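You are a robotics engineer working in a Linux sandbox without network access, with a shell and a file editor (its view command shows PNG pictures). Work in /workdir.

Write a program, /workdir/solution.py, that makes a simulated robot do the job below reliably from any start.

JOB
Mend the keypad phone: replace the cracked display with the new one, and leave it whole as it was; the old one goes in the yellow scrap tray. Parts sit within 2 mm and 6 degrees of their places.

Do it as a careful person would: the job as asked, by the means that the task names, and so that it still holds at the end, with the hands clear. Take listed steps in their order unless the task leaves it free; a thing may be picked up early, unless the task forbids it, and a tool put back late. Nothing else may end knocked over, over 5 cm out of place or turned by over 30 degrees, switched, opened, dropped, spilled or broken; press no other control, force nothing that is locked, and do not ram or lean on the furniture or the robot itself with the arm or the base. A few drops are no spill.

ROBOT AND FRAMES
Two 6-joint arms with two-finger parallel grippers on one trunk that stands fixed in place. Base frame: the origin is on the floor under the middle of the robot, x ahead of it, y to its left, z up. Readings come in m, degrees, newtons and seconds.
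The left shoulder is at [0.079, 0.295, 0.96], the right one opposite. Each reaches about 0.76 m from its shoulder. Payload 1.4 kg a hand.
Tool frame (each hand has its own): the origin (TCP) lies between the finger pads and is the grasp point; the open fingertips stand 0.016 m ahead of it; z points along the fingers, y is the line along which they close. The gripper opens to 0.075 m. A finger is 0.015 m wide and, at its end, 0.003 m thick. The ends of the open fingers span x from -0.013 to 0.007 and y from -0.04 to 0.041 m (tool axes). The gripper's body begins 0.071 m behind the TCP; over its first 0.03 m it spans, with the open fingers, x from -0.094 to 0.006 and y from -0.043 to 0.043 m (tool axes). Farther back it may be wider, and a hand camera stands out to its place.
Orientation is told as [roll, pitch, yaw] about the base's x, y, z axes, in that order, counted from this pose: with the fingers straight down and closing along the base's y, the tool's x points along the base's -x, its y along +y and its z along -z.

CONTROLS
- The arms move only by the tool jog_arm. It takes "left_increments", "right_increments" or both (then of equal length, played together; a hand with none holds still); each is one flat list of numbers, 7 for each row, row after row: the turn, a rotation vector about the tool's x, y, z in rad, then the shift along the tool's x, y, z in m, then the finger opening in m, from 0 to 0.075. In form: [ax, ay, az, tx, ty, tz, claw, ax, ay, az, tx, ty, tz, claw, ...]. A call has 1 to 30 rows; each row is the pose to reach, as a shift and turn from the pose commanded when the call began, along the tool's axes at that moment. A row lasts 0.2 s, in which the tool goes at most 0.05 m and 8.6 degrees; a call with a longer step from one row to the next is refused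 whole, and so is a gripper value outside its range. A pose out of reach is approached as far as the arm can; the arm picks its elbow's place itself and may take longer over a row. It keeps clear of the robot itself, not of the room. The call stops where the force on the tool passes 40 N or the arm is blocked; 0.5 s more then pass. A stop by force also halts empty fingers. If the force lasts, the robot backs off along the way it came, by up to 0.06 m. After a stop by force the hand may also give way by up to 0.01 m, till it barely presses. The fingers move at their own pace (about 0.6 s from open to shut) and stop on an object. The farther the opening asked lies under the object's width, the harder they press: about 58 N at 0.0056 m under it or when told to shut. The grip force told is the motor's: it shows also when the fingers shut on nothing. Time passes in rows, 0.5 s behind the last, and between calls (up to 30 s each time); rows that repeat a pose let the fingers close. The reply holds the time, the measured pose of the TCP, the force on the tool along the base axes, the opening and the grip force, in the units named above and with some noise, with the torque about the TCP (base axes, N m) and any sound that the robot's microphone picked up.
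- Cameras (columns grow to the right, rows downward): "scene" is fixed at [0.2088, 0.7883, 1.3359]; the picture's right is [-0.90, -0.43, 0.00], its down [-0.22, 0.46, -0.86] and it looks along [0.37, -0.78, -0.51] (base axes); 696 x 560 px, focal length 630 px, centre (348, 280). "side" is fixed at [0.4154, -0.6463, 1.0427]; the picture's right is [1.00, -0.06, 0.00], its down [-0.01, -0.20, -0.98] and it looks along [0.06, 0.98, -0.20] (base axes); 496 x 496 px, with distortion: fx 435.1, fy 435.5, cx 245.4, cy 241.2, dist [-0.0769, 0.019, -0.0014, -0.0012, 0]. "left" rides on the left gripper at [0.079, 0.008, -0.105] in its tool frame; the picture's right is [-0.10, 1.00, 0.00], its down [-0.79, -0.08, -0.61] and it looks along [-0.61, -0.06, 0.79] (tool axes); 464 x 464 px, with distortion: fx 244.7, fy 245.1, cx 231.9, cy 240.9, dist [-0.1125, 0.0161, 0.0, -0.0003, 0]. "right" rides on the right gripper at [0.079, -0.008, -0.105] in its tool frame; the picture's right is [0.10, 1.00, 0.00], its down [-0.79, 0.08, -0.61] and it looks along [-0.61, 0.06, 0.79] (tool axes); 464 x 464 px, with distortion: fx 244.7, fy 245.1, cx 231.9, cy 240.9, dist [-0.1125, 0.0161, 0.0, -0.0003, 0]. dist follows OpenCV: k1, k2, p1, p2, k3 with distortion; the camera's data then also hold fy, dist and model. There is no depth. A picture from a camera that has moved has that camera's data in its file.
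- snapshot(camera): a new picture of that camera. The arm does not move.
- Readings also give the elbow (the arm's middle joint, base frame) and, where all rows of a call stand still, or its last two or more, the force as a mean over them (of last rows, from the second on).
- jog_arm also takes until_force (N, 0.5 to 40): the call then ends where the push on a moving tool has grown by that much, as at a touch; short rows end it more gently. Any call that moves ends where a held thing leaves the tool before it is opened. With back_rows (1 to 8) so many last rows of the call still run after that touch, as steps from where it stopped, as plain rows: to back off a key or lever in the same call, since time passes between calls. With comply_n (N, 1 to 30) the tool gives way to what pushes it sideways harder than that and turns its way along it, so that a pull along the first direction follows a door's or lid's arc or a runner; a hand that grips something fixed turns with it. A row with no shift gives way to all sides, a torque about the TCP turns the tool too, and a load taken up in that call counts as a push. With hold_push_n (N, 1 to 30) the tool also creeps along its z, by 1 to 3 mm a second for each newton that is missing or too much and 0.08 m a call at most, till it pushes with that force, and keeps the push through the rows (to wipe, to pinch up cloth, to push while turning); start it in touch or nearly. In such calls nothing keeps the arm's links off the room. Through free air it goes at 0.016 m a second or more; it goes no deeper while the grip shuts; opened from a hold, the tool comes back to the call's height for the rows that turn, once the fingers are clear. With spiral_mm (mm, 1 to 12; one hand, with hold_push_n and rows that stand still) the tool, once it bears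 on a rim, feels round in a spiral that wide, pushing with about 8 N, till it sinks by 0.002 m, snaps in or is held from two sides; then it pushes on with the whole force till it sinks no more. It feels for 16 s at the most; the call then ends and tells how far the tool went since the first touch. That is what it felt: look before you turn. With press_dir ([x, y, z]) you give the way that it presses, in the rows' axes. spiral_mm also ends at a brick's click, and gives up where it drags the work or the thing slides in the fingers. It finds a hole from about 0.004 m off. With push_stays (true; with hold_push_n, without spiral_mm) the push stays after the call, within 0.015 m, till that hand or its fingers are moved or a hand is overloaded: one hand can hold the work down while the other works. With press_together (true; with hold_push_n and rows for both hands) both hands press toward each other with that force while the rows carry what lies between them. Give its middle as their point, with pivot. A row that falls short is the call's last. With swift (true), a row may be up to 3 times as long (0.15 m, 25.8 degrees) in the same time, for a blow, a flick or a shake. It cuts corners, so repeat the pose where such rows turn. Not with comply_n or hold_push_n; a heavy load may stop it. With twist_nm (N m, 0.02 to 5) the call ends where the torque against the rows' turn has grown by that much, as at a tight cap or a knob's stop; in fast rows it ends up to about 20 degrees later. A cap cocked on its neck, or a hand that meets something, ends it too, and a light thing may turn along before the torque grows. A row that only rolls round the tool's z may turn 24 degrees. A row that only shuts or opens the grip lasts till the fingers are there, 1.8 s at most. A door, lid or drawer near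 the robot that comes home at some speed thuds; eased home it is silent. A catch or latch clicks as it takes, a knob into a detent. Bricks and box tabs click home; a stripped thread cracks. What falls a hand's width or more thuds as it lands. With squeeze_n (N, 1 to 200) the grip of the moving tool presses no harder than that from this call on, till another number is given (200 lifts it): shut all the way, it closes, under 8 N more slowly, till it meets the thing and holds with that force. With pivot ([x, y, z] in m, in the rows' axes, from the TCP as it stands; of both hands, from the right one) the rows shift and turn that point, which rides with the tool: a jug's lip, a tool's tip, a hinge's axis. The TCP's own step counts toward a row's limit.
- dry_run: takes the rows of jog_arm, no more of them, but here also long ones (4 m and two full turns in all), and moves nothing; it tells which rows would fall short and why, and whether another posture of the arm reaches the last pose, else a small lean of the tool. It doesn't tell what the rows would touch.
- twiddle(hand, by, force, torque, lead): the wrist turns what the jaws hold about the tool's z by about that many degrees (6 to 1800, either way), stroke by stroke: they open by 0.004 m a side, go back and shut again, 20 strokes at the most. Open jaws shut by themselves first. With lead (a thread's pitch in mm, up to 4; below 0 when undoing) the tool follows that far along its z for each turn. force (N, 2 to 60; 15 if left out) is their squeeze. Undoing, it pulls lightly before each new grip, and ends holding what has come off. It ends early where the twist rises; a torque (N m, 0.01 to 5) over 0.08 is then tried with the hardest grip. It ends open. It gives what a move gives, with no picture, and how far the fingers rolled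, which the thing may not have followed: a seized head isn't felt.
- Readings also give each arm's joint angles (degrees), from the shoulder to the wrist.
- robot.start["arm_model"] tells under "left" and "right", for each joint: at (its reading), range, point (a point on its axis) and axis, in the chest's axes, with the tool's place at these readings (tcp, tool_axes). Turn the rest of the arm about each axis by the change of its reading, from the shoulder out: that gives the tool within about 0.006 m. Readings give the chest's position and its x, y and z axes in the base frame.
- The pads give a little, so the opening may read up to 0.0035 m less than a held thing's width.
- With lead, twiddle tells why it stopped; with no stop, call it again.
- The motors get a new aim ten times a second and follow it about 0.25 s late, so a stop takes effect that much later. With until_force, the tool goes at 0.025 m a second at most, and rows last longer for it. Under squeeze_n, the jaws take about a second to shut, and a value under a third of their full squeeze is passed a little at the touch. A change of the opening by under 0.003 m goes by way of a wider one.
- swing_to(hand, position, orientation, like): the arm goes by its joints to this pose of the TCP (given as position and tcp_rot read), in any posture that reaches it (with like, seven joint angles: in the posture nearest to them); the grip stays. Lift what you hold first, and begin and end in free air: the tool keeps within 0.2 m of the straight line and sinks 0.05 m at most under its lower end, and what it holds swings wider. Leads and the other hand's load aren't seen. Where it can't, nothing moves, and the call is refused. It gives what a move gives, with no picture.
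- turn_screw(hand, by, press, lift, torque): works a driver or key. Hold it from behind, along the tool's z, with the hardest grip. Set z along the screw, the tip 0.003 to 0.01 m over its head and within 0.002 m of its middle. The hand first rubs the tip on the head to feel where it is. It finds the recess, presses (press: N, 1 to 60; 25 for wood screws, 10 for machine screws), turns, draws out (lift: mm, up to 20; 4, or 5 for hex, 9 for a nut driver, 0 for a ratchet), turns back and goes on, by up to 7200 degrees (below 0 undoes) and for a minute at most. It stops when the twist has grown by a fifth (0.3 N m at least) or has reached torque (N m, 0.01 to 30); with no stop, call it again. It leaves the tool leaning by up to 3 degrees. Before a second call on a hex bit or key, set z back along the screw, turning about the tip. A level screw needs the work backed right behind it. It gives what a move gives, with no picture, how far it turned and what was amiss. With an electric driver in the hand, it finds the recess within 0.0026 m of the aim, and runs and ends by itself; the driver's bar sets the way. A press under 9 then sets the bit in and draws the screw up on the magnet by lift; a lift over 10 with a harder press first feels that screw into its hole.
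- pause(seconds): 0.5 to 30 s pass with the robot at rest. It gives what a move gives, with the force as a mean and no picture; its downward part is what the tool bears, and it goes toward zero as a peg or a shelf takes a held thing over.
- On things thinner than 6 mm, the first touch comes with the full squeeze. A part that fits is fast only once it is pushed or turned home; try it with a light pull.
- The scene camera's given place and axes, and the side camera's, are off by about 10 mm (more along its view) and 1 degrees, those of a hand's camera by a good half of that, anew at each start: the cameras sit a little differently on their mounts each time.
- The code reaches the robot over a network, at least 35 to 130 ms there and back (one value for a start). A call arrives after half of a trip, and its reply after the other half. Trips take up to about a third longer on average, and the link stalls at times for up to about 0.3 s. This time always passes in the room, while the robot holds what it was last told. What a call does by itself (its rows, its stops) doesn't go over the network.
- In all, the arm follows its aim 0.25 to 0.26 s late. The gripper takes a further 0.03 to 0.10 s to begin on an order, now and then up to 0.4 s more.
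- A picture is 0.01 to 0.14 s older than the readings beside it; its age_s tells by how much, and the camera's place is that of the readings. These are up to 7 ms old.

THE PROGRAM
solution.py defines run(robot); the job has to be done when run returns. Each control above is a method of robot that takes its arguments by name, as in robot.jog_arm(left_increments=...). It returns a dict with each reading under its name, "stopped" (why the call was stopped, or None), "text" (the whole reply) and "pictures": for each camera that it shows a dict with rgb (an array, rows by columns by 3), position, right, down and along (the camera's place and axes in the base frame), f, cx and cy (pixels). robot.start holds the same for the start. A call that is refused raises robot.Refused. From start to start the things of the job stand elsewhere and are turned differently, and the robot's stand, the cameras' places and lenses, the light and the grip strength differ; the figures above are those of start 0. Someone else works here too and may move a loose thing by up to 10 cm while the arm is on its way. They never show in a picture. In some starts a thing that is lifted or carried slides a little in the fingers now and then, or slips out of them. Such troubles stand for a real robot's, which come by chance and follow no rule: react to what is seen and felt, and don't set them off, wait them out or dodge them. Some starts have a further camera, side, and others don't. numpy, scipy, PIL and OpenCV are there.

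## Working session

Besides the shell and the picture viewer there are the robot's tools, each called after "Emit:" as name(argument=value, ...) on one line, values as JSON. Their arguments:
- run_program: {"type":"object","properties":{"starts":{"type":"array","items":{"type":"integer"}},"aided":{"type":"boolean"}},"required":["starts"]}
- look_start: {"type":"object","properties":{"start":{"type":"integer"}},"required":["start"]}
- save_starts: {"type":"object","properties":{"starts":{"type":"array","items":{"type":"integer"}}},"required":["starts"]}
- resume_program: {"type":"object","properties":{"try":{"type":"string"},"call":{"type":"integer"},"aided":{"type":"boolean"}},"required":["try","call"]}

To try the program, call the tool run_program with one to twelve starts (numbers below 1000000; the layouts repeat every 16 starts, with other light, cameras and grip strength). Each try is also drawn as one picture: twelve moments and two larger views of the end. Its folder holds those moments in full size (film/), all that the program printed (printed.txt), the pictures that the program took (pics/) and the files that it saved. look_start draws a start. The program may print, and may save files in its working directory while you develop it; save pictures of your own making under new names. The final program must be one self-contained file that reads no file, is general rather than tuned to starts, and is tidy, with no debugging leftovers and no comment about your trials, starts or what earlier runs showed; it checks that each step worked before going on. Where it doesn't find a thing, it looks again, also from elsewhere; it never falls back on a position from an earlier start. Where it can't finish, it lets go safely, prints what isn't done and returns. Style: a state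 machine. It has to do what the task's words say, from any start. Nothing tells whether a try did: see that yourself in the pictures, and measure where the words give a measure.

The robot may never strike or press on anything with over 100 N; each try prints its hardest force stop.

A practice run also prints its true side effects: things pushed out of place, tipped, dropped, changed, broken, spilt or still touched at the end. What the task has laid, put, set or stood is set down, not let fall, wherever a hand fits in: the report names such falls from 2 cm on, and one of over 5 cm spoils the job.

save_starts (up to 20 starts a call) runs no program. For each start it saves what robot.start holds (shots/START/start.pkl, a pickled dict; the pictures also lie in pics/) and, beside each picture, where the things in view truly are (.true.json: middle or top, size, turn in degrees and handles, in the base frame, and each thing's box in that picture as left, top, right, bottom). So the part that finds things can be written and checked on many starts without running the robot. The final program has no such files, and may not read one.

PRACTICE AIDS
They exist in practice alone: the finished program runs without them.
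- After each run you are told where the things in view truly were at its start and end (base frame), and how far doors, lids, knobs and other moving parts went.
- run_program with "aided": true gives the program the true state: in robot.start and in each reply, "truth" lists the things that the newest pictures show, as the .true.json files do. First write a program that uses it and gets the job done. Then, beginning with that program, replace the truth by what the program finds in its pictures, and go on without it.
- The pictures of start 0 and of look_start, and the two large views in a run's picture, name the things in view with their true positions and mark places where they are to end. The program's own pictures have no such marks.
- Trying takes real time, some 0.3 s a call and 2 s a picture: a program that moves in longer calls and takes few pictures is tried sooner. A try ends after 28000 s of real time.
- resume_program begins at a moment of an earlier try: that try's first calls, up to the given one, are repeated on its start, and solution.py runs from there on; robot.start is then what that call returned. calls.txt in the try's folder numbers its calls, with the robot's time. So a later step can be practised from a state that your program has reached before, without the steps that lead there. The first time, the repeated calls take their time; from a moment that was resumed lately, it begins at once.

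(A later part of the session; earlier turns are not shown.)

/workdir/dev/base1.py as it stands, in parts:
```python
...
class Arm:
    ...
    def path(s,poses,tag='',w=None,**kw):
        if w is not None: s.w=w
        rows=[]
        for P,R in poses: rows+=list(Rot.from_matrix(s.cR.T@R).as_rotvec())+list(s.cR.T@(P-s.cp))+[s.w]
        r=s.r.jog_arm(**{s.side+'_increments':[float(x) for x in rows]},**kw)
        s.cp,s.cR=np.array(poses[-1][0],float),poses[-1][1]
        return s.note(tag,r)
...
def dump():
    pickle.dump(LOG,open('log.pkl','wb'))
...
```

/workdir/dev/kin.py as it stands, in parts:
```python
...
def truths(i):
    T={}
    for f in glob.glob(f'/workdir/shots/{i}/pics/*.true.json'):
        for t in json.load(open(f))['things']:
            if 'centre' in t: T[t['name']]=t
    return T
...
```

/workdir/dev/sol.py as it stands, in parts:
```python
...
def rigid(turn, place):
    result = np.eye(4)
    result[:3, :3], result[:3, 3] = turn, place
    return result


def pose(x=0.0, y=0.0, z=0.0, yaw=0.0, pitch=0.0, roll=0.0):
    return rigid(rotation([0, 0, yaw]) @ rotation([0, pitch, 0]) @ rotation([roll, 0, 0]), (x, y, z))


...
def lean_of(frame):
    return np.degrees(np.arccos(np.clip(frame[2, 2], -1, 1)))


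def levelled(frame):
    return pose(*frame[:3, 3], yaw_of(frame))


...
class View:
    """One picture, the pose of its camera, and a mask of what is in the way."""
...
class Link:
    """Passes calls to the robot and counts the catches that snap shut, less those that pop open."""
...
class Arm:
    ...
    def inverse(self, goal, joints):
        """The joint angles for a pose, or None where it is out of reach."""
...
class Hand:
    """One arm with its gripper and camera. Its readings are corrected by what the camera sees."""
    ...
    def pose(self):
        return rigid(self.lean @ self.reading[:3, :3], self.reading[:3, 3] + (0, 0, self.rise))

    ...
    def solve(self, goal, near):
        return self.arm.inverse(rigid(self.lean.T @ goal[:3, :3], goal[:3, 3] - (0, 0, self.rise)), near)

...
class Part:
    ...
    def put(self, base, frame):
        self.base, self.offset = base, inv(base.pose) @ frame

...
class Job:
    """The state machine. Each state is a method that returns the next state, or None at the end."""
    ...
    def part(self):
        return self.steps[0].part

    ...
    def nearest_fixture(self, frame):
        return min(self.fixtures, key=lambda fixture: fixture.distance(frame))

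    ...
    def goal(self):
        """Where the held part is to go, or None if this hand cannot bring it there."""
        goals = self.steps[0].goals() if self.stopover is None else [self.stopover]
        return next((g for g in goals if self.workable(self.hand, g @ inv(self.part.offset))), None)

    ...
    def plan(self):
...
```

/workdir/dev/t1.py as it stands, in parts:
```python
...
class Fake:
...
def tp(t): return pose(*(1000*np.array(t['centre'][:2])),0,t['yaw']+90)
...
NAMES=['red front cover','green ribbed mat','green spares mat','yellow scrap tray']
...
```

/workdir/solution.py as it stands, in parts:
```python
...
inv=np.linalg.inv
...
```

```bash
cd /workdir; cat > dev/trace.py <<'E'


# ======== dev tracing
import sys as _sys, pickle as _pickle, time as _time
np.set_printoptions(precision=1, suppress=True, linewidth=220)
_LOG, _N, _J = [], [0], []
def _say(*a):
    with open('say.txt', 'a') as f: print(*a, file=f)
_print = print
def print(*a):
    _print(*a); _say('==', *a)
def _who():
    f, o = _sys._getframe(2), []
    while f and f.f_code.co_name != 'run':
        if not f.f_code.co_name.startswith(('_', '<')) and f.f_code.co_name not in ('send', 'follow'): o.append(f.f_code.co_name)
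        f = f.f_back
    return '.'.join(o[::-1][-2:])
def _six(T): return np.r_[T[:3, 3], Rotation.from_matrix(T[:3, :3]).as_euler('xyz', degrees=True)].round(1)
_call = Link.call
def _c(self, name, **k):
    _N[0] += 1
    try: r = _call(self, name, **k)
    except Exception as e:
        _say(_N[0], 'REFUSED', name, e); raise
    self.last = r
    h = [l for l in r['text'].splitlines() if 'heard' in l]
    if h or r.get('stopped'): _say('   !!', _N[0], name, h, r.get('stopped'))
    if name == 'swing_to': _say(_N[0], 'swing', np.array(k['position']) * 1000, np.array(k['orientation']), '->', np.array(r[k['hand'] + '_position']) * 1000, r[k['hand'] + '_tcp_rot'], r['time_s'])
    if r.get('truth'): _LOG.append(dict(kind='truth', n=_N[0], truth=r['truth']))
    return r
Link.call = _c
_send, _follow = Hand.send, Hand.follow
def _f(self, path, fine=False):
    self._goal = path[-1]; self._q0 = self.joints
    _follow(self, path, fine)
def _s(self, aims, **k):
    g = self.__dict__.pop('_goal', None); w = _who()
    try: _send(self, aims, **k)
    finally:
        r = self.link.last
        if self.side + '_wrist_force' in r:
            _say(_N[0], self.side[0], w, 't', r['time_s'], _six(self.pose), '' if g is None else 'err ' + str(_six(inv(levelled(g)) @ self.pose)[:3] - _six(inv(levelled(g)) @ g)[:3]), 'lag', (self.reading - self.aim)[:3, 3], 'F', r[self.side + '_wrist_force'], 'w', round(self.width, 1), 'el', round(self.angles[3]))
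            if g is not None: _LOG.append(dict(kind='move', n=_N[0], who=w, side=self.side, q0=self._q0, q=self.joints, qg=self.solve(g, self.joints), qa=self.arm.inverse(self.aim, self.joints), rows=len(aims)))
Hand.send, Hand.follow = _s, _f
_locate, _fit = View.locate, View.fit
_FITS = []
def _ft(self, *a):
    r = _fit(self, *a); _FITS.append(r); return r
def _l(self, shape, guess, slack, reach=0, turn=0, heights=(0,), **k):
    _FITS.clear(); t = _time.time(); r = _locate(self, shape, guess, slack, reach, turn, heights, **k)
    b = max(_FITS, key=lambda s: 3 * s.matched - s.shown)
    name = next((n for n, v in globals().items() if v is shape), 'fingers')
    _say('     ', _N[0], name, 'reach', reach, 'OK' if r is not None else 'FAIL', f'{b.matched}/{b.shown}', 'd', _six(inv(guess) @ b.pose), round(_time.time() - t, 1))
    _LOG.append(dict(kind='fit', n=_N[0], name=name, cam=self.pose.copy(), guess=guess, pose=b.pose, ok=r is not None, slack=slack, mask=np.packbits((self.mask if k.get('mask') is None else k['mask']) > 0), matched=b.matched, shown=b.shown))
    return r
View.locate, View.fit = _l, _ft
_se = Job.seat_error
def _e(self):
    r = _se(self); _say('      seat error', r); return r
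Job.seat_error = _e
_sp = Job.see_part
def _p(self, *a, **k):
    r = _sp(self, *a, **k)
    if self.grip is not None: _say('      hand in part', _six(inv(self.part.pose) @ self.hand.pose), 'grip', _six(self.grip), 'rise', round(self.hand.rise, 1), 'lean', _six(rigid(self.hand.lean, 0))[3:])
    return r
Job.see_part = _p
_sh = Job.see_held
def _h(self, view, part):
    _sh(self, view, part); _say('      held', _six(inv(part.offset)))
Job.see_held = _h
def run(robot):
    try:
        _J.append(Job(robot)); _J[0].run()
    except Exception:
        import traceback; _say(traceback.format_exc()); raise
    finally:
        _pickle.dump(_LOG, open('log.pkl', 'wb'))
E
cat > dev/mk.sh <<'E'
#!/bin/bash
cd /workdir; cat dev/sol.py "$@" > solution.py; python3 -c "import solution"
E
dev/mk.sh dev/trace.py; cat > /tmp/t.py <<'E'
import sys;sys.path.insert(0,'dev')
from t1 import *
for i in range(16):
    J=Job(Fake(i));T=truths(i);t=time.time()
    for f,n in zip(J.fixtures,NAMES): f.pose=tp(T[n])
    for p in(J.cover,J.frame,J.old):p.base,p.offset=J.vice,p.seat
    J.new.put(J.spares,J.spares.pose@pose(z=14));o=[]
    J.use=lambda h:setattr(J,'hand',h)
    while J.steps:
        J.tries=0;r=J.plan()
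        if r!=J.approach:o.append('FAIL');break
        p=J.part;p.base,p.offset=J.hand,inv(J.grip);g=J.goal();o.append(f'{J.hand.side[0]}{lean_of(J.grip):.0f}'+(f'/{lean_of(g@J.grip):.0f}' if p is J.old else '')+('' if J.stopover is None else f'>{J.stopover[:2,3]}'))
        p.put(J.nearest_fixture(g),g)
        if J.stopover is None:J.steps.pop(0)
    print(i,*o,round(time.time()-t,1))
E
python3 /tmp/t.py
```

```text
0 l20 l16 l12/36 l12 l16 l20 2.3
1 l0 l0 l4/22 l4 l0 l0 0.5
2 l0 l0 l0/18 l0 l0 l0 0.4
3 l0 l0 l0/18 l0 l0 l0 0.4
4 l8 l12 l16/34 l20 l12 l8 2.1
5 l16 l12 l24/24>[510. -20.] r16/22 l8 l12 l16 4.5
6 l0 l0 l0/12 l0 l0 l0 0.2
7 l0 l0 l0/24 l0 l0 l0 0.6
8 l0 l0 l0/18 l0 l0 l0 0.4
9 l0 l4 l12/36 l4 l4 l0 1.3
10 l0 l4 l4/28 l4 l4 l0 0.7
11 l0 l4 l4/22 l4 l4 l0 0.7
12 l0 l0 l0/18 l0 l0 l0 0.4
13 l4 l8 r12/12 r12 l8 l4 1.8
14 l0 l0 l4/16 l4 l0 l0 0.5
15 l0 l0 l0/12 l0 l0 l0 0.3
```

Emit:
run_program(starts=[3])

```text
start 3: the program crashed; ended at 0 s after 0 calls; force stops 0; side effects: none; picture: runs/020_start3/film.png
truly, at the start (base frame, m): rubber keypad middle [0.418, 0.2, 0.78], turned -90.0 degrees; new display middle [0.35, -0.022, 0.756], turned -69.0 degrees; steel display frame middle [0.44, 0.2, 0.777], turned -90.0 degrees; red front cover middle [0.44, 0.2, 0.777], turned -90.0 degrees; cracked display middle [0.466, 0.2, 0.777], turned -90.0 degrees; yellow scrap tray top [0.492, -0.028, 0.744], turned -109.0 degrees; green spares mat middle [0.35, -0.022, 0.747], turned -69.0 degrees; green ribbed mat middle [0.383, 0.407, 0.749], turned -78.0 degrees; yellow scrap tray middle [0.492, -0.028, 0.754], turned -109.0 degrees
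truly, at the end (base frame, m): rubber keypad middle [0.418, 0.2, 0.78], turned -90.0 degrees; new display middle [0.35, -0.022, 0.756], turned -69.0 degrees; steel display frame middle [0.44, 0.2, 0.777], turned -90.0 degrees; red front cover middle [0.44, 0.2, 0.777], turned -90.0 degrees; cracked display middle [0.466, 0.2, 0.777], turned -90.0 degrees; yellow scrap tray top [0.492, -0.028, 0.744], turned -109.0 degrees; green spares mat middle [0.35, -0.022, 0.747], turned -69.0 degrees; green ribbed mat middle [0.383, 0.407, 0.749], turned -78.0 degrees; yellow scrap tray middle [0.492, -0.028, 0.754], turned -109.0 degrees
Traceback (most recent call last):
  File "solution.py", line 1136, in run
    _J.append(Job(robot)); _J[0].run()
              ~~~^^^^^^^
  File "solution.py", line 664, in __init__
    self.hands = [Hand(self.link, 'left'), Hand(self.link, 'right')]
                  ~~~~^^^^^^^^^^^^^^^^^^^
  File "solution.py", line 488, in __init__
    tips = view.locate(fingers(self.width), self.reading, (10, 10, 10, .6, .6, .6), 24, 0, range(-24, 25, 8))
  File "solution.py", line 1116, in _l
    _say('     ', _N[0], name, 'reach', reach, 'OK' if r is not None else 'FAIL', f'{b.matched}/{b.shown}', 'd', _six(inv(guess) @ b.pose), round(_time.time() - t, 1))
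    ~~~~^^^^^^^^^^^^^^^^^^^^^^^^^^^^^^^^^^^^^^^^^^^^^^^^^^^^^^^^^^^^^^^^^^^^^^^^^^^^^^^^^^^^^^^^^^^^^^^^^^^^^^^^^^^^^^^^^^^^^^^^^^^^^^^^^^^^^^^^^^^^^^^^^^^^^^^^^^^^^^^
  File "solution.py", line 1071, in _say
    with open('say.txt', 'a') as f: print(*a, file=f)
                                    ~~~~~^^^^^^^^^^^^
TypeError: print() got an unexpected keyword argument 'file'

During handling of the above exception, another exception occurred:

Traceback (most recent call last):
  File "solution.py", line 1138, in run
    import traceback; _say(traceback.format_exc()); raise
                      ~~~~^^^^^^^^^^^^^^^^^^^^^^^^
  File "solution.py", line 1071, in _say
    with open('say.txt', 'a') as f: print(*a, file=f)
                                    ~~~~~^^^^^^^^^^^^
TypeError: print() got an unexpected keyword argument 'file'
```

```bash
cd /workdir; sed -i "s/as f: print(\*a, file=f)/as f: _print(*a, file=f)/" dev/trace.py; dev/mk.sh dev/trace.py
```

```text
(no output)
```

Emit:
run_program(starts=[3])

```text
start 3: the program ran to its end; ended at 884 s after 474 calls; force stops 0; side effects: none; picture: runs/021_start3/film.png
truly, at the start (base frame, m): rubber keypad middle [0.418, 0.2, 0.78], turned -90.0 degrees; new display middle [0.35, -0.022, 0.756], turned -69.0 degrees; steel display frame middle [0.44, 0.2, 0.777], turned -90.0 degrees; red front cover middle [0.44, 0.2, 0.777], turned -90.0 degrees; cracked display middle [0.466, 0.2, 0.777], turned -90.0 degrees; yellow scrap tray top [0.492, -0.028, 0.744], turned -109.0 degrees; green spares mat middle [0.35, -0.022, 0.747], turned -69.0 degrees; green ribbed mat middle [0.383, 0.407, 0.749], turned -78.0 degrees; yellow scrap tray middle [0.492, -0.028, 0.754], turned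 -109.0 degrees
truly, at the end (base frame, m): rubber keypad middle [0.359, 0.404, 0.759], turned -77.0 degrees; new display middle [0.466, 0.2, 0.778], turned -90.0 degrees; steel display frame middle [0.381, 0.409, 0.756], turned -77.0 degrees; red front cover middle [0.366, 0.485, 0.755], turned -78.0 degrees; cracked display middle [0.488, -0.022, 0.746], turned -130.0 degrees; yellow scrap tray top [0.492, -0.028, 0.744], turned -109.0 degrees; green ribbed mat middle [0.383, 0.407, 0.749], turned -78.0 degrees; green spares mat middle [0.35, -0.022, 0.747], turned -69.0 degrees; yellow scrap tray middle [0.492, -0.028, 0.754], turned -109.0 degrees
survey cover
plan cover
approach cover
grasp cover
lift cover
carry cover
set_down cover
advance cover
plan display frame
approach display frame
grasp display frame
lift display frame
carry display frame
set_down display frame
advance display frame
plan cracked display
approach cracked display
grasp cracked display
plan cracked display
approach cracked display
grasp cracked display
lift cracked display
carry cracked display
set_down cracked display
advance cracked display
plan new display
approach new display
grasp new display
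lift new display
carry new display
seat new display
the new display does not snap in
recover new display
carry new display
seat new display
the new display does not snap in
recover new display
carry new display
seat new display
the new display does not snap in
recover new display
carry new display
seat new display
the new display does not snap in
recover new display
carry new display
seat new display
the new display does not snap in
recover new display
carry new display
seat new display
the new display does not snap in
recover new display
carry new display
seat new display
the new display does not snap in
finish new display
Not done: the new display is not put in its place on the phone.
Not done: the display frame is not put in its place on the phone.
Not done: the cover is not put in its place on the phone.
```

```bash
cd /workdir; sed -n 1,215p runs/021_start3/say.txt | cut -c1-200 | sed 's/  */ /g'
```

```text
 0 fingers reach 24 OK 90/92 d [-1.7 7. -1.1 -0.1 -0.1 0.1] 2.0
 0 fingers reach 24 OK 92/92 d [-2.8 0.7 -1.5 0.6 0.2 -0.1] 1.8
== survey cover
1 swing [307.9 248.3 969.1] [ 0.4 -0.1 0.1] -> [307.9 248.5 969.1] [0.4, -0.1, 0.1] 4.8
2 swing [272.1 -12.2 969.4] [ 0.3 -0. 0.2] -> [272.2 -12.2 969.4] [0.4, 0.0, 0.2] 5.6
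3 r withdraw.move t 6.4 [272.1 -12.1 214.3 0.4 0. 0.2] err [-0.1 0. -0.1] lag [-0.1 -0. -0.1] F [-0.9, -0.2, -0.6] w 74.8 el 76
4 r withdraw.travel t 10.0 [ 269.3 -323.1 198.2 -0.5 0.3 0.3] err [-0.7 -3.1 -1.8] lag [-0.3 -1. 1.7] F [-0.9, 0.9, 0.2] w 74.8 el 114
 4 CLOSED_PHONE reach 50.566787519082126 OK 258/309 d [ 8.3 -0.5 -4.4 0.5 1.4 3.7] 0.5
 4 RIBBED_MAT reach 72.40338389882064 OK 209/241 d [ 5. 1. -4.9 1.1 1.3 16. ] 0.4
 4 SPARES_MAT reach 29.449108645254444 OK 88/88 d [ 2.5 -5. -1.4 -1.2 1.2 -65.3] 0.2
 4 TRAY reach 36.19478553604096 OK 66/66 d [ 11.4 -5.5 -16.7 -0.4 2. -15.5] 0.2
== plan cover
== approach cover
5 l approach.travel t 13.9 [435. 206. 71.7 -0.2 0.2 3.6] err [-1. -1.2 0.7] lag [-2.6 2. 3.6] F [-5.2, 1.7, 0.9] w 65.9 el 84
 6 VICE reach 25 OK 134/160 d [ 2.2 -8. -0.2 -0.2 1. -0.1] 0.2
 6 COVER reach 20 OK 139/142 d [-0. -0. 0.6 -0.1 0.8 0. ] 0.2
 hand in part [-4.1 6.7 39. -0. -0.8 0. ] grip [0. 0. 3. 0. 0. 0.] rise 0.1 lean [ 0.2 -1. -0. ]
== grasp cover
7 l grasp.creep t 18.2 [440.8 199.9 47.9 -0.1 -0.3 3.7] err [ 1.1 0.1 -0.1] lag [-1. 0.6 3. ] F [-3.3, 0.6, -0.3] w 65.9 el 82
 8 VICE reach 0 OK 127/130 d [ 0.2 -0.2 0.2 -0. 0.5 -0. ] 0.0
 8 COVER reach 0 OK 140/142 d [-0.1 -0. 0.4 -0.1 0.4 0. ] 0.0
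 hand in part [ 1. 0.1 15.1 -0.1 -0.8 0.1] grip [0. 0. 3. 0. 0. 0.] rise -0.1 lean [ 0.3 -1.4 -0. ]
9 l grasp.creep t 20.6 [444.3 198.9 40.4 -0.2 -1.1 3.7] err [ 3.9 -1. 2.9] lag [ 2. -0.3 6. ] F [-0.3, 0.5, 1.9] w 65.9 el 82
 10 VICE reach 0 OK 126/127 d [-0.3 0.8 -0.2 0.1 0. 0.1] 0.1
 10 COVER reach 0 OK 140/142 d [-0.1 0. 0.2 -0.1 0.3 0. ] 0.0
 hand in part [ 4.4 -1.2 7.7 -0.3 -1.2 0.1] grip [0. 0. 3. 0. 0. 0.] rise 0.1 lean [ 0.2 -1.4 -0. ]
11 l grasp.nudge t 22.0 [444.8 199.1 35. -0.3 -1. 3.8] lag [ 2.5 -0.1 5.2] F [-0.7, -0.6, 1.6] w 65.9 el 82
12 l relax.press t 22.9 [443.6 199.9 34.9 -0.2 -0.8 3.8] lag [-1.4 1. -1.3] F [-0.5, -0.7, -1.4] w 65.9 el 82
 !! 13 jog_arm ['heard: pop'] None
13 l grasp.grip t 24.5 [443.8 200.4 34.7 -0.1 -0.9 3.8] lag [-1.3 1.5 -1.5] F [3.8, -0.4, -0.3] w 47.2 el 82
 14 VICE reach 0 OK 117/117 d [ 0.4 -0.3 0.5 -0.2 0. -0. ] 0.1
 14 COVER reach 0 OK 118/120 d [-0. -0. 0.4 -0.2 0.2 0.1] 0.0
 hand in part [ 3.7 0.1 1.6 0.1 -1. 0.1] grip [0. 0. 3. 0. 0. 0.] rise -0.4 lean [ 0.4 -1.5 -0. ]
== lift cover
15 l lift.move t 27.8 [443.4 200.6 56.5 0.4 -0.5 3.7] err [-0.6 0.3 -2.1] lag [-2.6 0.7 -7.5] F [0.1, 1.0, -1.8] w 47.2 el 80
== carry cover
16 l travel.move t 28.6 [441.6 200.7 61. 0.5 0. 3.7] err [-1.8 0.2 -2. ] lag [-3.7 0.5 -7.4] F [1.2, 0.4, -0.6] w 47.2 el 80
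17 l carry.travel t 32.0 [346.2 487. 48.7 0.1 -0.9 16. ] err [-2.1 0.9 0.7] lag [-0.6 -0.1 2.8] F [-4.5, -2.3, 0.2] w 47.2 el 100
 18 COVER reach 0 OK 120/120 d [-0.2 -0.1 0.1 -0.2 0.1 0.1] 0.0
 held [ 3.9 0.2 1.5 0.2 -1.1 -0.1]
 18 RIBBED_MAT reach 25 OK 119/125 d [ 20.4 -11.7 0.3 -1.8 -0.4 -0.1] 0.2
19 l carry.travel t 33.4 [369.5 480.9 48.4 -0. -0.9 16.1] err [-1.9 -1.3 0.4] lag [-1.6 1.3 2.6] F [-3.7, -2.3, -0.1] w 47.2 el 95
 20 COVER reach 0 OK 119/119 d [-0.1 0. 0.1 -0. 0.1 -0.1] 0.0
 held [ 4. 0.1 1.3 0.3 -1.2 -0. ]
 20 RIBBED_MAT reach 25 OK 131/136 d [-1. -2.1 1.8 0.3 -0.1 -0.2] 0.2
== set_down cover
21 l set_down.creep t 37.6 [370.4 481.1 22.8 0.1 -0.9 16.1] err [-0.2 1. -1. ] lag [1.9 2.2 3.9] F [-0.2, -0.5, 0.7] w 47.2 el 96
 22 COVER reach 0 OK 120/120 d [0. 0. 0.1 0. 0. 0. ] 0.0
 held [ 3.9 0.1 1.2 0.2 -1.2 -0. ]
 22 RIBBED_MAT reach 0 OK 129/136 d [ 0. 0.7 -0.1 0.6 -0.4 -0.1] 0.0
23 l set_down.creep t 40.0 [370.8 481.9 11.1 0.2 -1.2 15.8] err [0.4 1.2 0.4] lag [2.6 2.7 5.2] F [1.7, 0.6, 2.8] w 47.2 el 98
24 l relax.press t 41.0 [370.1 482.4 11.3 0.1 -1.2 15.9] lag [-0.9 0.4 -0.8] F [-2.2, -1.1, 0.2] w 47.2 el 98
25 l let_go.grip t 42.1 [370.4 482.3 11.3 0.1 -1.2 15.9] lag [-0.6 0.3 -0.8] F [0.4, 0.2, -0.7] w 66.1 el 98
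26 l let_go.move t 44.4 [368.7 481.6 46.6 -0. -0.8 16. ] err [-1.8 -0.3 -1.4] lag [-3.7 -1.9 -6.4] F [-0.1, -0.2, -3.2] w 66.1 el 96
 27 RIBBED_MAT reach 0 OK 151/157 d [-0.2 1.1 0.7 -0.1 0.1 0.1] 0.0
 27 COVER reach 20 OK 132/142 d [ 0.4 -0.6 0.2 0.3 1. 0. ] 0.2
 hand in part [ 1.9 -0.6 36. -0.1 -1.9 -0.1] grip [0. 0. 3. 0. 0. 0.] rise -1.1 lean [ 1.1 -0.4 -0. ]
== advance cover
== plan display frame
== approach display frame
28 l approach.travel t 48.1 [456.5 200.7 72.3 -0.3 0.2 3.8] err [-1.8 -0.4 1.3] lag [0.1 2.1 3.7] F [-6.4, 1.4, 0.4] w 53.3 el 75
 29 VICE reach 25 OK 131/139 d [-2.5 -0.2 -0.3 0.8 1.1 -0.1] 0.2
 29 FRAME reach 20 OK 179/182 d [-0. 0. 0.3 -0.1 0.3 -0. ] 0.1
 hand in part [17.2 0.9 38.4 -1.1 -1. 0.2] grip [18. 0. 1.7 0. 0. 0. ] rise -0.5 lean [ 0.4 -1.6 -0. ]
== grasp display frame
30 l grasp.creep t 52.4 [459.2 199.9 49.2 -0.1 -0.4 3.8] err [ 1.8 -0.2 0.5] lag [-0.2 0.4 3.8] F [-4.4, 0.8, 0.4] w 53.3 el 74
 31 VICE reach 0 OK 124/125 d [ 0.7 -0.1 -0.4 -0. -0.3 0. ] 0.0
 31 FRAME reach 0 OK 181/182 d [-0. -0.1 0.2 0. 0.5 0.1] 0.0
 hand in part [19.6 0. 14.6 -0.2 -0.1 0.2] grip [18. 0. 1.7 0. 0. 0. ] rise -0.2 lean [ 0.4 -1.3 -0. ]
32 l grasp.creep t 54.7 [458.7 200.3 38.7 -0.1 -0.3 3.8] err [1. 0.4 0.5] lag [ 3.2 -0.1 6. ] F [0.0, 0.2, 2.2] w 53.3 el 75
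 33 VICE reach 0 OK 108/109 d [ 0.1 -0.1 0. 0.1 0.1 -0. ] 0.0
 33 FRAME reach 0 OK 178/182 d [ 0. -0. -0. -0.1 0.3 0. ] 0.0
 hand in part [18.9 0.5 3.9 -0.3 -0.3 0.3] grip [18. 0. 1.7 0. 0. 0. ] rise -0.2 lean [ 0.2 -1.4 -0. ]
34 l grasp.nudge t 55.9 [458.5 200.2 36.4 -0.2 -0.2 3.8] lag [ 3. -0.2 6. ] F [0.2, -0.6, 1.0] w 53.3 el 76
35 l relax.press t 56.9 [457.9 200.5 37.3 -0.2 -0.1 3.9] lag [-0.8 0.5 -0.4] F [-1.1, 0.3, -1.0] w 53.3 el 76
36 l grasp.grip t 58.5 [458. 200.4 37.2 -0.3 -0.1 3.9] lag [-0.7 0.5 -0.5] F [0.6, 0.2, 0.1] w 39.1 el 76
 37 VICE reach 0 OK 123/124 d [ 0.4 0.8 0.4 -0.1 0. 0.1] 0.0
 37 FRAME reach 0 OK 154/154 d [-0. -0.1 0.1 -0. 0.2 0. ] 0.0
 hand in part [18. 0. 2.1 -0.3 -0.1 0.2] grip [18. 0. 1.7 0. 0. 0. ] rise -0.6 lean [ 0.3 -1.4 -0. ]
== lift display frame
 !! 38 jog_arm ['heard: pop'] None
38 l lift.move t 61.6 [456.9 201. 58.5 -0.1 0.5 4. ] err [-1.3 0.4 -2.6] lag [-3.2 0.7 -8.2] F [0.6, -0.1, -2.2] w 39.1 el 73
== carry display frame
39 l carry.travel t 64.5 [405.3 415.9 48.5 -0.1 -0.5 15.8] err [1.9 0.4 0.5] lag [ 0.5 -2.5 3.4] F [-1.6, -0.1, 0.1] w 39.1 el 92
 40 FRAME reach 0 OK 119/154 d [-0.1 0. 0.1 0.5 0.5 0.1] 0.0
 held [18.1 -0. 2.1 -0.8 -0.6 0.1]
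 40 RIBBED_MAT reach 25 OK 72/76 d [-4.7 -2.4 1.3 -0. -0.4 0.5] 0.2
== set_down display frame
41 l set_down.creep t 68.3 [399.4 410.8 27.5 -0.8 -0.7 16.4] err [-0.3 -0.6 -0.3] lag [2.4 0.2 4.6] F [-0.1, 0.0, 1.2] w 39.1 el 96
 42 FRAME reach 0 OK 153/154 d [ 0.1 -0.1 -0.1 -0.3 -0.2 -0.1] 0.0
 held [18.1 0.1 2.2 -0.5 -0.4 0.2]
 42 RIBBED_MAT reach 0 OK 71/74 d [-0.7 0.6 -0.8 -0.4 -0.1 0.2] 0.0
43 l set_down.creep t 71.1 [399. 411.5 15.3 -0.5 -0.6 16.5] err [ 0.3 -0.8 0.6] lag [3.3 0.2 5.4] F [0.2, 0.0, 1.2] w 39.1 el 97
44 l relax.press t 72.1 [398.2 411. 15.4 -0.5 -0.4 16.6] lag [-1. -0.5 -0.9] F [-1.9, -0.3, 0.3] w 39.1 el 97
45 l let_go.grip t 73.3 [398.6 410.8 15.4 -0.5 -0.5 16.5] lag [-0.6 -0.7 -0.9] F [-0.6, 0.1, -0.6] w 53.4 el 97
46 l let_go.move t 75.3 [397.4 410.7 47.4 -0.6 -0.1 16.6] err [-1.2 0.2 -0.6] lag [-3.4 -0.9 -5.5] F [1.2, -0.5, -1.2] w 53.4 el 95
 47 RIBBED_MAT reach 0 OK 86/86 d [ 0.1 0.1 0.3 0.1 -0.2 -0. ] 0.0
 47 FRAME reach 20 OK 182/182 d [-0. -0.1 -0.7 -0. 1.1 0. ] 0.1
 hand in part [16.9 0. 34.9 -0.6 -1.1 0.2] grip [18. 0. 1.7 0. 0. 0. ] rise -1.7 lean [ 0.5 -0.6 -0. ]
== advance display frame
== plan cracked display
== approach cracked display
48 l approach.travel t 78.6 [464.1 200.3 71.5 0.4 0.3 3.8] err [-2.2 -0.7 0.5] lag [-0.7 -0.4 3.2] F [-6.9, 1.6, 0.3] w 45.1 el 70
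 49 VICE reach 25 OK 159/162 d [-2.1 -0.7 -1.1 0.2 0.8 -0.1] 0.2
 49 DISPLAY reach 20 OK 118/118 d [-0.2 -0. 0.3 0.2 0.2 -0. ] 0.1
 hand in part [-0.9 0.4 38. 0.2 -0.6 0.2] grip [0. 0. 1.2 0. 0. 0. ] rise -0.3 lean [ 0.3 -1.4 -0. ]
== grasp cracked display
50 l grasp.creep t 82.8 [465.6 200.9 48.5 0.1 -0.3 3.7] err [0.4 0.8 0.3] lag [2.4 0.4 6. ] F [-3.6, 0.8, 0.2] w 45.1 el 71
 51 VICE reach 0 OK 156/156 d [ 1. 0.8 0.1 -0. -0. 0.2] 0.1
 51 DISPLAY reach 0 OK 118/118 d [-0. -0.1 0. -0.2 0. -0.1] 0.0
 hand in part [ 0.2 -0.2 13.7 0.2 -0.3 -0. ] grip [0. 0. 1.2 0. 0. 0. ] rise -0.4 lean [ 0.3 -1.4 -0. ]
52 l grasp.creep t 85.2 [465.3 201.4 36.8 0.3 0.1 3.7] err [-0.8 0.5 -0.9] lag [ 1.4 -0.1 4.8] F [-2.1, -0.5, 2.3] w 45.1 el 72
 53 VICE reach 0 OK 153/154 d [ 0.3 0.3 0. 0.1 -0.2 0. ] 0.1
 53 DISPLAY reach 0 OK 116/118 d [-0.1 -0. 0. -0.1 0.4 -0.1] 0.0
 hand in part [-0.7 0.2 1.9 0.2 0.2 -0.1] grip [0. 0. 1.2 0. 0. 0. ] rise -0.5 lean [ 0.3 -1.2 -0. ]
54 l grasp.nudge t 86.6 [465.2 201.2 36.9 0.2 0.3 3.7] lag [ 1.3 -0.3 5.7] F [-1.1, 0.2, 1.4] w 45.1 el 72
55 l grasp.nudge t 87.6 [464.7 201.1 35.6 0.2 0.4 3.7] lag [ 0.8 -0.4 5.1] F [-0.8, -0.2, 0.7] w 45.1 el 72
56 l relax.press t 88.6 [464.8 201. 36.1 0.3 0.5 3.6] lag [-0.1 0.1 -0.8] F [0.2, -0.4, -0.3] w 45.1 el 72
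57 l grasp.grip t 94.3 [464.8 199. 36.2 0.2 0.4 3.7] lag [-0.1 -1.9 -0.7] F [1.7, -1.6, -0.1] w 38.0 el 72
 58 VICE reach 0 OK 153/154 d [-0.3 0.7 0.4 0. 0. 0. ] 0.1
 58 DISPLAY reach 0 OK 90/90 d [ 0.3 -0.7 -0.5 -0.1 0.1 -0.1] 0.0
 hand in part [-1.3 -3. 1.2 0.2 0.3 -0.2] grip [0. 0. 1.2 0. 0. 0. ] rise -0.8 lean [ 0.2 -1.2 -0. ]
59 l grasp.grip t 95.7 [464.8 198.6 36.1 0. 0.4 3.7] lag [-0.1 -2.3 -0.5] F [2.1, -0.4, -0.1] w 45.1 el 72
== plan cracked display
== approach cracked display
60 l travel.move t 97.2 [462.4 197.7 61.8 0.3 0.9 3.6] err [-2.4 -0.8 -1.2] lag [-4.1 -0.6 -6.9] F [-4.1, 1.3, -2.1] w 45.1 el 69
61 l approach.travel t 98.0 [465.5 201.5 70.1 -0.1 0.2 3.7] err [-0.5 -0.3 -0.9] lag [-2.5 -1.9 -6.6] F [2.9, -1.9, -1.3] w 45.1 el 69
 62 VICE reach 25 OK 160/161 d [ 0.1 -0.1 0.1 -0.1 -0.1 0.1] 0.2
 62 DISPLAY reach 20 OK 118/118 d [-0.1 -0. 0.2 0.2 0.3 0.1] 0.1
 hand in part [-0.2 -0.3 35.1 0.1 0.3 -0.2] grip [0. 0. 1.2 0. 0. 0. ] rise -1.0 lean [ 0.3 -1.1 -0. ]
== grasp cracked display
63 l grasp.creep t 102.0 [466.3 202.5 48.7 0. -0.2 3.9] err [0.4 0.6 0.5] lag [2.4 0.2 6.2] F [1.0, -0.1, 1.7] w 45.1 el 72
 64 VICE reach 0 OK 156/157 d [ 0. -0.8 -0.6 0. 0.2 -0.1] 0.1
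 64 DISPLAY reach 0 OK 116/118 d [-0.1 -0.1 0.2 -0.1 0.1 -0.1] 0.0
 hand in part [ 0.3 1.1 14.6 -0. -0.4 0. ] grip [0. 0. 1.2 0. 0. 0. ] rise -0.3 lean [ 0.3 -1.3 -0. ]
65 l grasp.creep t 104.4 [464.7 201.6 36.1 -0. 0.2 3.9] err [-1.5 0.6 -1.6] lag [0.3 0.2 3.8] F [-2.8, 0.7, 2.3] w 45.1 el 72
 66 VICE reach 0 OK 153/154 d [-0. -0.9 0.2 0. -0. -0.1] 0.0
 66 DISPLAY reach 0 OK 115/118 d [-0. -0. -0. -0.1 0.3 0. ] 0.0
 hand in part [-1. 1.5 1.2 -0. 0.2 0.3] grip [0. 0. 1.2 0. 0. 0. ] rise -0.5 lean [ 0.2 -1.3 -0. ]
67 l relax.press t 105.5 [464.8 201.9 36.6 -0. 0.3 4. ] lag [-0.6 0.5 -0.9] F [-2.2, 0.2, 0.1] w 45.1 el 72
 !! 68 jog_arm ['heard: pop'] None
68 l grasp.grip t 107.3 [465. 200.8 37.3 -0.2 0.3 4. ] lag [-0.4 -0.6 -0.2] F [-2.8, -0.1, 1.0] w 33.1 el 72
 69 VICE reach 0 OK 154/155 d [-0.1 0.3 0.1 0. 0. 0.1] 0.0
 69 DISPLAY reach 0 OK 63/63 d [ 0.3 0.2 -0.4 -0.1 0. -0. ] 0.0
 hand in part [-0.7 0.3 2.4 -0.3 0.3 0.3] grip [0. 0. 1.2 0. 0. 0. ] rise -0.6 lean [ 0.2 -1.3 -0. ]
== lift cracked display
70 l lift.move t 110.5 [463.2 200.9 58.8 -0.1 0.8 4. ] err [-2.2 0.4 -2.5] lag [-4. 0.6 -8.2] F [0.8, 0.0, -1.9] w 33.1 el 70
== carry cracked display
71 l carry.travel t 113.5 [504.1 -22.2 48.3 -0.5 -23.7 -35.8] err [ 0.3 -0.9 0.3] lag [-0.1 2.5 3.6] F [-5.2, 5.2, 0.4] w 33.1 el 59
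 72 DISPLAY reach 0 OK 47/63 d [ 0.6 0. -0.1 -0.3 -2.3 -0.1] 0.0
 held [-1.3 0.3 2.5 0.1 2.6 0.4]
 72 TRAY reach 25 OK 72/75 d [-19.2 -5.3 -2.7 -1.8 0.9 -0.5] 0.2
== set_down cracked display
73 l set_down.creep t 118.2 [485.8 -19.5 27.8 -0. -15.2 -36.4] err [0.2 0.2 1.2] lag [ 1.9 -1.2 5.1] F [-5.7, 4.7, 0.4] w 33.1 el 46
 74 DISPLAY reach 0 OK 63/63 d [ 0. 0. -0.8 -0.2 1.9 0. ] 0.0
 held [-1.4 0.2 3.3 0.2 0.7 0.4]
 74 TRAY reach 0 OK 73/74 d [-0.6 1.7 1.9 1.3 0.8 0.5] 0.0
75 l set_down.creep t 120.8 [486.1 -17.4 14.1 0.1 -17. -36.1] err [ 0.2 1.1 -0.1] lag [-0.8 2. -4. ] F [1.7, -1.4, -1.0] w 33.1 el 49
76 l relax.press t 121.6 [487.1 -17.1 16.8 0.1 -16.9 -36. ] lag [-0.2 1.2 0.6] F [-5.4, 4.2, 0.9] w 33.1 el 48
77 l let_go.grip t 122.6 [487.3 -18.1 17.7 0.1 -17.1 -36. ] lag [0.1 0.2 1.5] F [0.2, -0.5, 0.1] w 45.0 el 48
78 l let_go.move t 124.6 [487.2 -17.4 45.5 0.1 -17. -36. ] err [-0.5 0.5 -2.5] lag [-1.5 1.7 -9.4] F [3.0, -2.4, -1.0] w 45.0 el 45
 79 TRAY reach 0 OK 81/82 d [ 0.6 0.4 0.5 -0.1 0.2 0. ] 0.0
 79 DISPLAY reach 20 OK 80/118 d [-0.8 -1.2 -6. -1. -1. -0.9] 0.2
 hand in part [ 8.2 -0.5 36.4 1.3 1.5 1.3] grip [0. 0. 1.2 0. 0. 0. ] rise -0.1 lean [ 0.3 -3.3 0. ]
== advance cracked display
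== plan new display
== approach new display
80 l approach.travel t 128.5 [360.2 -23.3 53.2 0.1 -0.1 24.7] err [-1. 0.2 -2.8] lag [-0.2 3. -6. ] F [5.3, -3.0, -1.2] w 45.0 el 70
 81 SPARES_MAT reach 25 OK 77/77 d [-6.1 -5.7 4.3 1.3 -0.1 -0.1] 0.2
 81 DISPLAY reach 20 OK 115/118 d [-0.6 0. -2. 0. -0.5 0.1] 0.2
 hand in part [ 7.4 -5.9 37.1 0.2 1.8 -0.1] grip [0. 0. 1.2 0. 0. 0. ] rise -4.6 lean [-0.2 -2. 0. ]
== grasp new display
82 l grasp.creep t 133.0 [352.6 -19.8 24.5 0.1 -0.4 24.7] err [ 1.2 0.5 -0.7] lag [-0.3 2. -3.5] F [1.7, -2.4, -0.8] w 45.0 el 76
 83 SPARES_MAT reach 0 OK 72/72 d [-0.6 0.5 -0.7 0.2 -0.1 -0. ] 0.0
 83 DISPLAY reach 0 OK 115/118 d [ 0.2 -0. -0.3 -0. -0. -0.1] 0.0
 hand in part [ 1.2 -0.1 13.7 0.3 0.3 0. ] grip [0. 0. 1.2 0. 0. 0. ] rise -3.9 lean [-0.2 -1.8 0. ]
84 l grasp.creep t 135.4 [352.5 -20.1 15.1 0. -0.5 24.8] err [ 0.3 -0.4 0.7] lag [ 2.4 -2. 6.4] F [1.7, -1.6, 2.2] w 45.0 el 78
 85 SPARES_MAT reach 0 OK 70/71 d [ 0. -0.3 -0.5 0.1 0.1 0.1] 0.0
 85 DISPLAY reach 0 OK 116/118 d [ 0.3 -0.1 -0.3 -0.1 0. -0.2] 0.0
 hand in part [ 1.1 -0.2 4.4 0.1 0.2 0.2] grip [0. 0. 1.2 0. 0. 0. ] rise -3.4 lean [-0.4 -1.7 0. ]
86 l grasp.nudge t 136.5 [352.5 -19.2 11.9 0.1 -0.2 24.9] lag [ 2.4 -1.1 5.9] F [-0.2, 0.6, 1.8] w 45.0 el 78
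87 l relax.press t 137.5 [351.4 -18.3 11.6 0.3 -0.1 24.9] lag [-1.3 1.7 -1.7] F [-1.7, 2.1, -0.2] w 45.0 el 78
88 l grasp.grip t 139.3 [352.6 -19. 12.2 0.1 -0.2 24.9] lag [-0.1 0.9 -1.1] F [0.4, -0.4, -0.5] w 33.2 el 78
 89 SPARES_MAT reach 0 OK 72/72 d [ 0. 0.4 0.4 -0.1 0.1 0. ] 0.0
 89 DISPLAY reach 0 OK 59/64 d [ 0.8 0.1 0.6 0.4 -0.3 -1.4] 0.0
 hand in part [-0.1 0.5 0. -0.2 0.6 1.7] grip [0. 0. 1.2 0. 0. 0. ] rise -3.8 lean [-0.4 -1.8 0. ]
== lift new display
90 l lift.move t 141.7 [350.7 -17.6 33.3 0.6 0. 24.9] err [-1.3 2.3 -2.8] lag [-3.8 3. -8.5] F [-0.2, 0.8, -1.8] w 33.2 el 76
== carry new display
91 l travel.move t 142.7 [349.4 -15.5 46.2 0.9 0.1 25. ] err [-0.3 2.4 -1.8] lag [-2.8 3.4 -7.6] F [-0.8, -0.2, -1.7] w 33.2 el 76
92 l carry.travel t 145.8 [464.7 202. 63.5 0.2 0.7 5.5] err [-1.1 1.3 0.5] lag [-0.3 -1.8 3.2] F [-2.2, -0.5, 0.5] w 33.2 el 67
 93 DISPLAY reach 0 OK 45/61 d [ 0.1 0. 0.2 -0. -1. 0.2] 0.0
 held [-0.2 0.5 -0.2 -0.1 1.6 1.5]
 93 VICE reach 25 OK 153/153 d [ 0.4 0.8 -3.3 -0.6 -0.2 0.2] 0.2
== seat new display
94 l seat.creep t 150.0 [465.9 202.7 38.9 -0.1 1.4 5.3] err [0. 0.3 0.1] lag [ 2.2 -0.1 5.8] F [0.2, 0.1, 1.1] w 33.2 el 69
 95 DISPLAY reach 0 OK 62/62 d [-0.1 0.1 -0.1 0.4 1.1 0.3] 0.0
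 held [-0.1 0.4 -0.1 -0.5 0.6 1.2]
 95 VICE reach 0 OK 157/157 d [ 0.3 -0.7 -0.2 -0. -0.2 -0. ] 0.0
 seat error [0.1 1.3 4.2 0.5 1. 0.2]
 seat error [0.1 1.3 4.2 0.5 1. 0.2]
96 l seat.move t 151.3 [464.8 202.8 47.4 0.3 2.3 5.2] err [-1.4 -0. -3.5] lag [-3.4 0.2 -9.2] F [0.3, 0.2, -1.1] w 33.2 el 67
97 l seat.creep t 153.4 [466.1 201. 36.7 -0.6 0.7 5.2] err [-0.2 -0.1 -2.2] lag [-1.7 0.2 -4.9] F [5.9, -0.8, -1.0] w 33.2 el 71
 98 DISPLAY reach 0 OK 62/62 d [-0.2 0. 0.2 0.2 0.1 0.2] 0.0
 held [ 0.1 0.3 -0.3 -0.7 0.4 1.1]
 98 VICE reach 0 OK 155/155 d [ 0.2 -0.6 0.3 -0. -0. -0.1] 0.0
 seat error [-0.2 0.2 1.7 0.2 0.2 0.5]
99 l seat.creep t 155.6 [466. 200.5 35.9 -0.6 0.5 4.9] err [-0.6 0.1 1.2] lag [-0.5 0.1 2.2] F [2.8, -0.8, 2.0] w 33.2 el 72
100 l seat.press t 158.8 [465.9 201.4 35.4 -0.6 0.3 5. ] lag [ 2.3 -1.5 15.5] F [1.5, -1.3, 6.4] w 33.2 el 72
 seat error [-0.7 0.5 0.7 0.2 -0.1 0.2]
101 l seat.press t 161.8 [466.4 202.4 35. -0.5 -0. 5.2] lag [ 4.7 -2.6 23.5] F [1.1, -0.1, 8.6] w 33.2 el 72
 seat error [-0.2 1.5 0.3 0.3 -0.4 0.4]
102 l seat.press t 164.8 [466.2 202.4 34.5 -0.3 0.1 5.3] lag [ 6.3 -4.9 31.2] F [-1.4, -0.7, 11.3] w 33.2 el 72
 seat error [-0.3 1.5 -0.2 0.4 -0.3 0.5]
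103 l seat.press t 167.8 [466.2 202.3 34.2 -0.3 -0.5 5.3] lag [ 8.1 -6.1 39.3] F [-2.2, -0.2, 14.2] w 33.2 el 73
```

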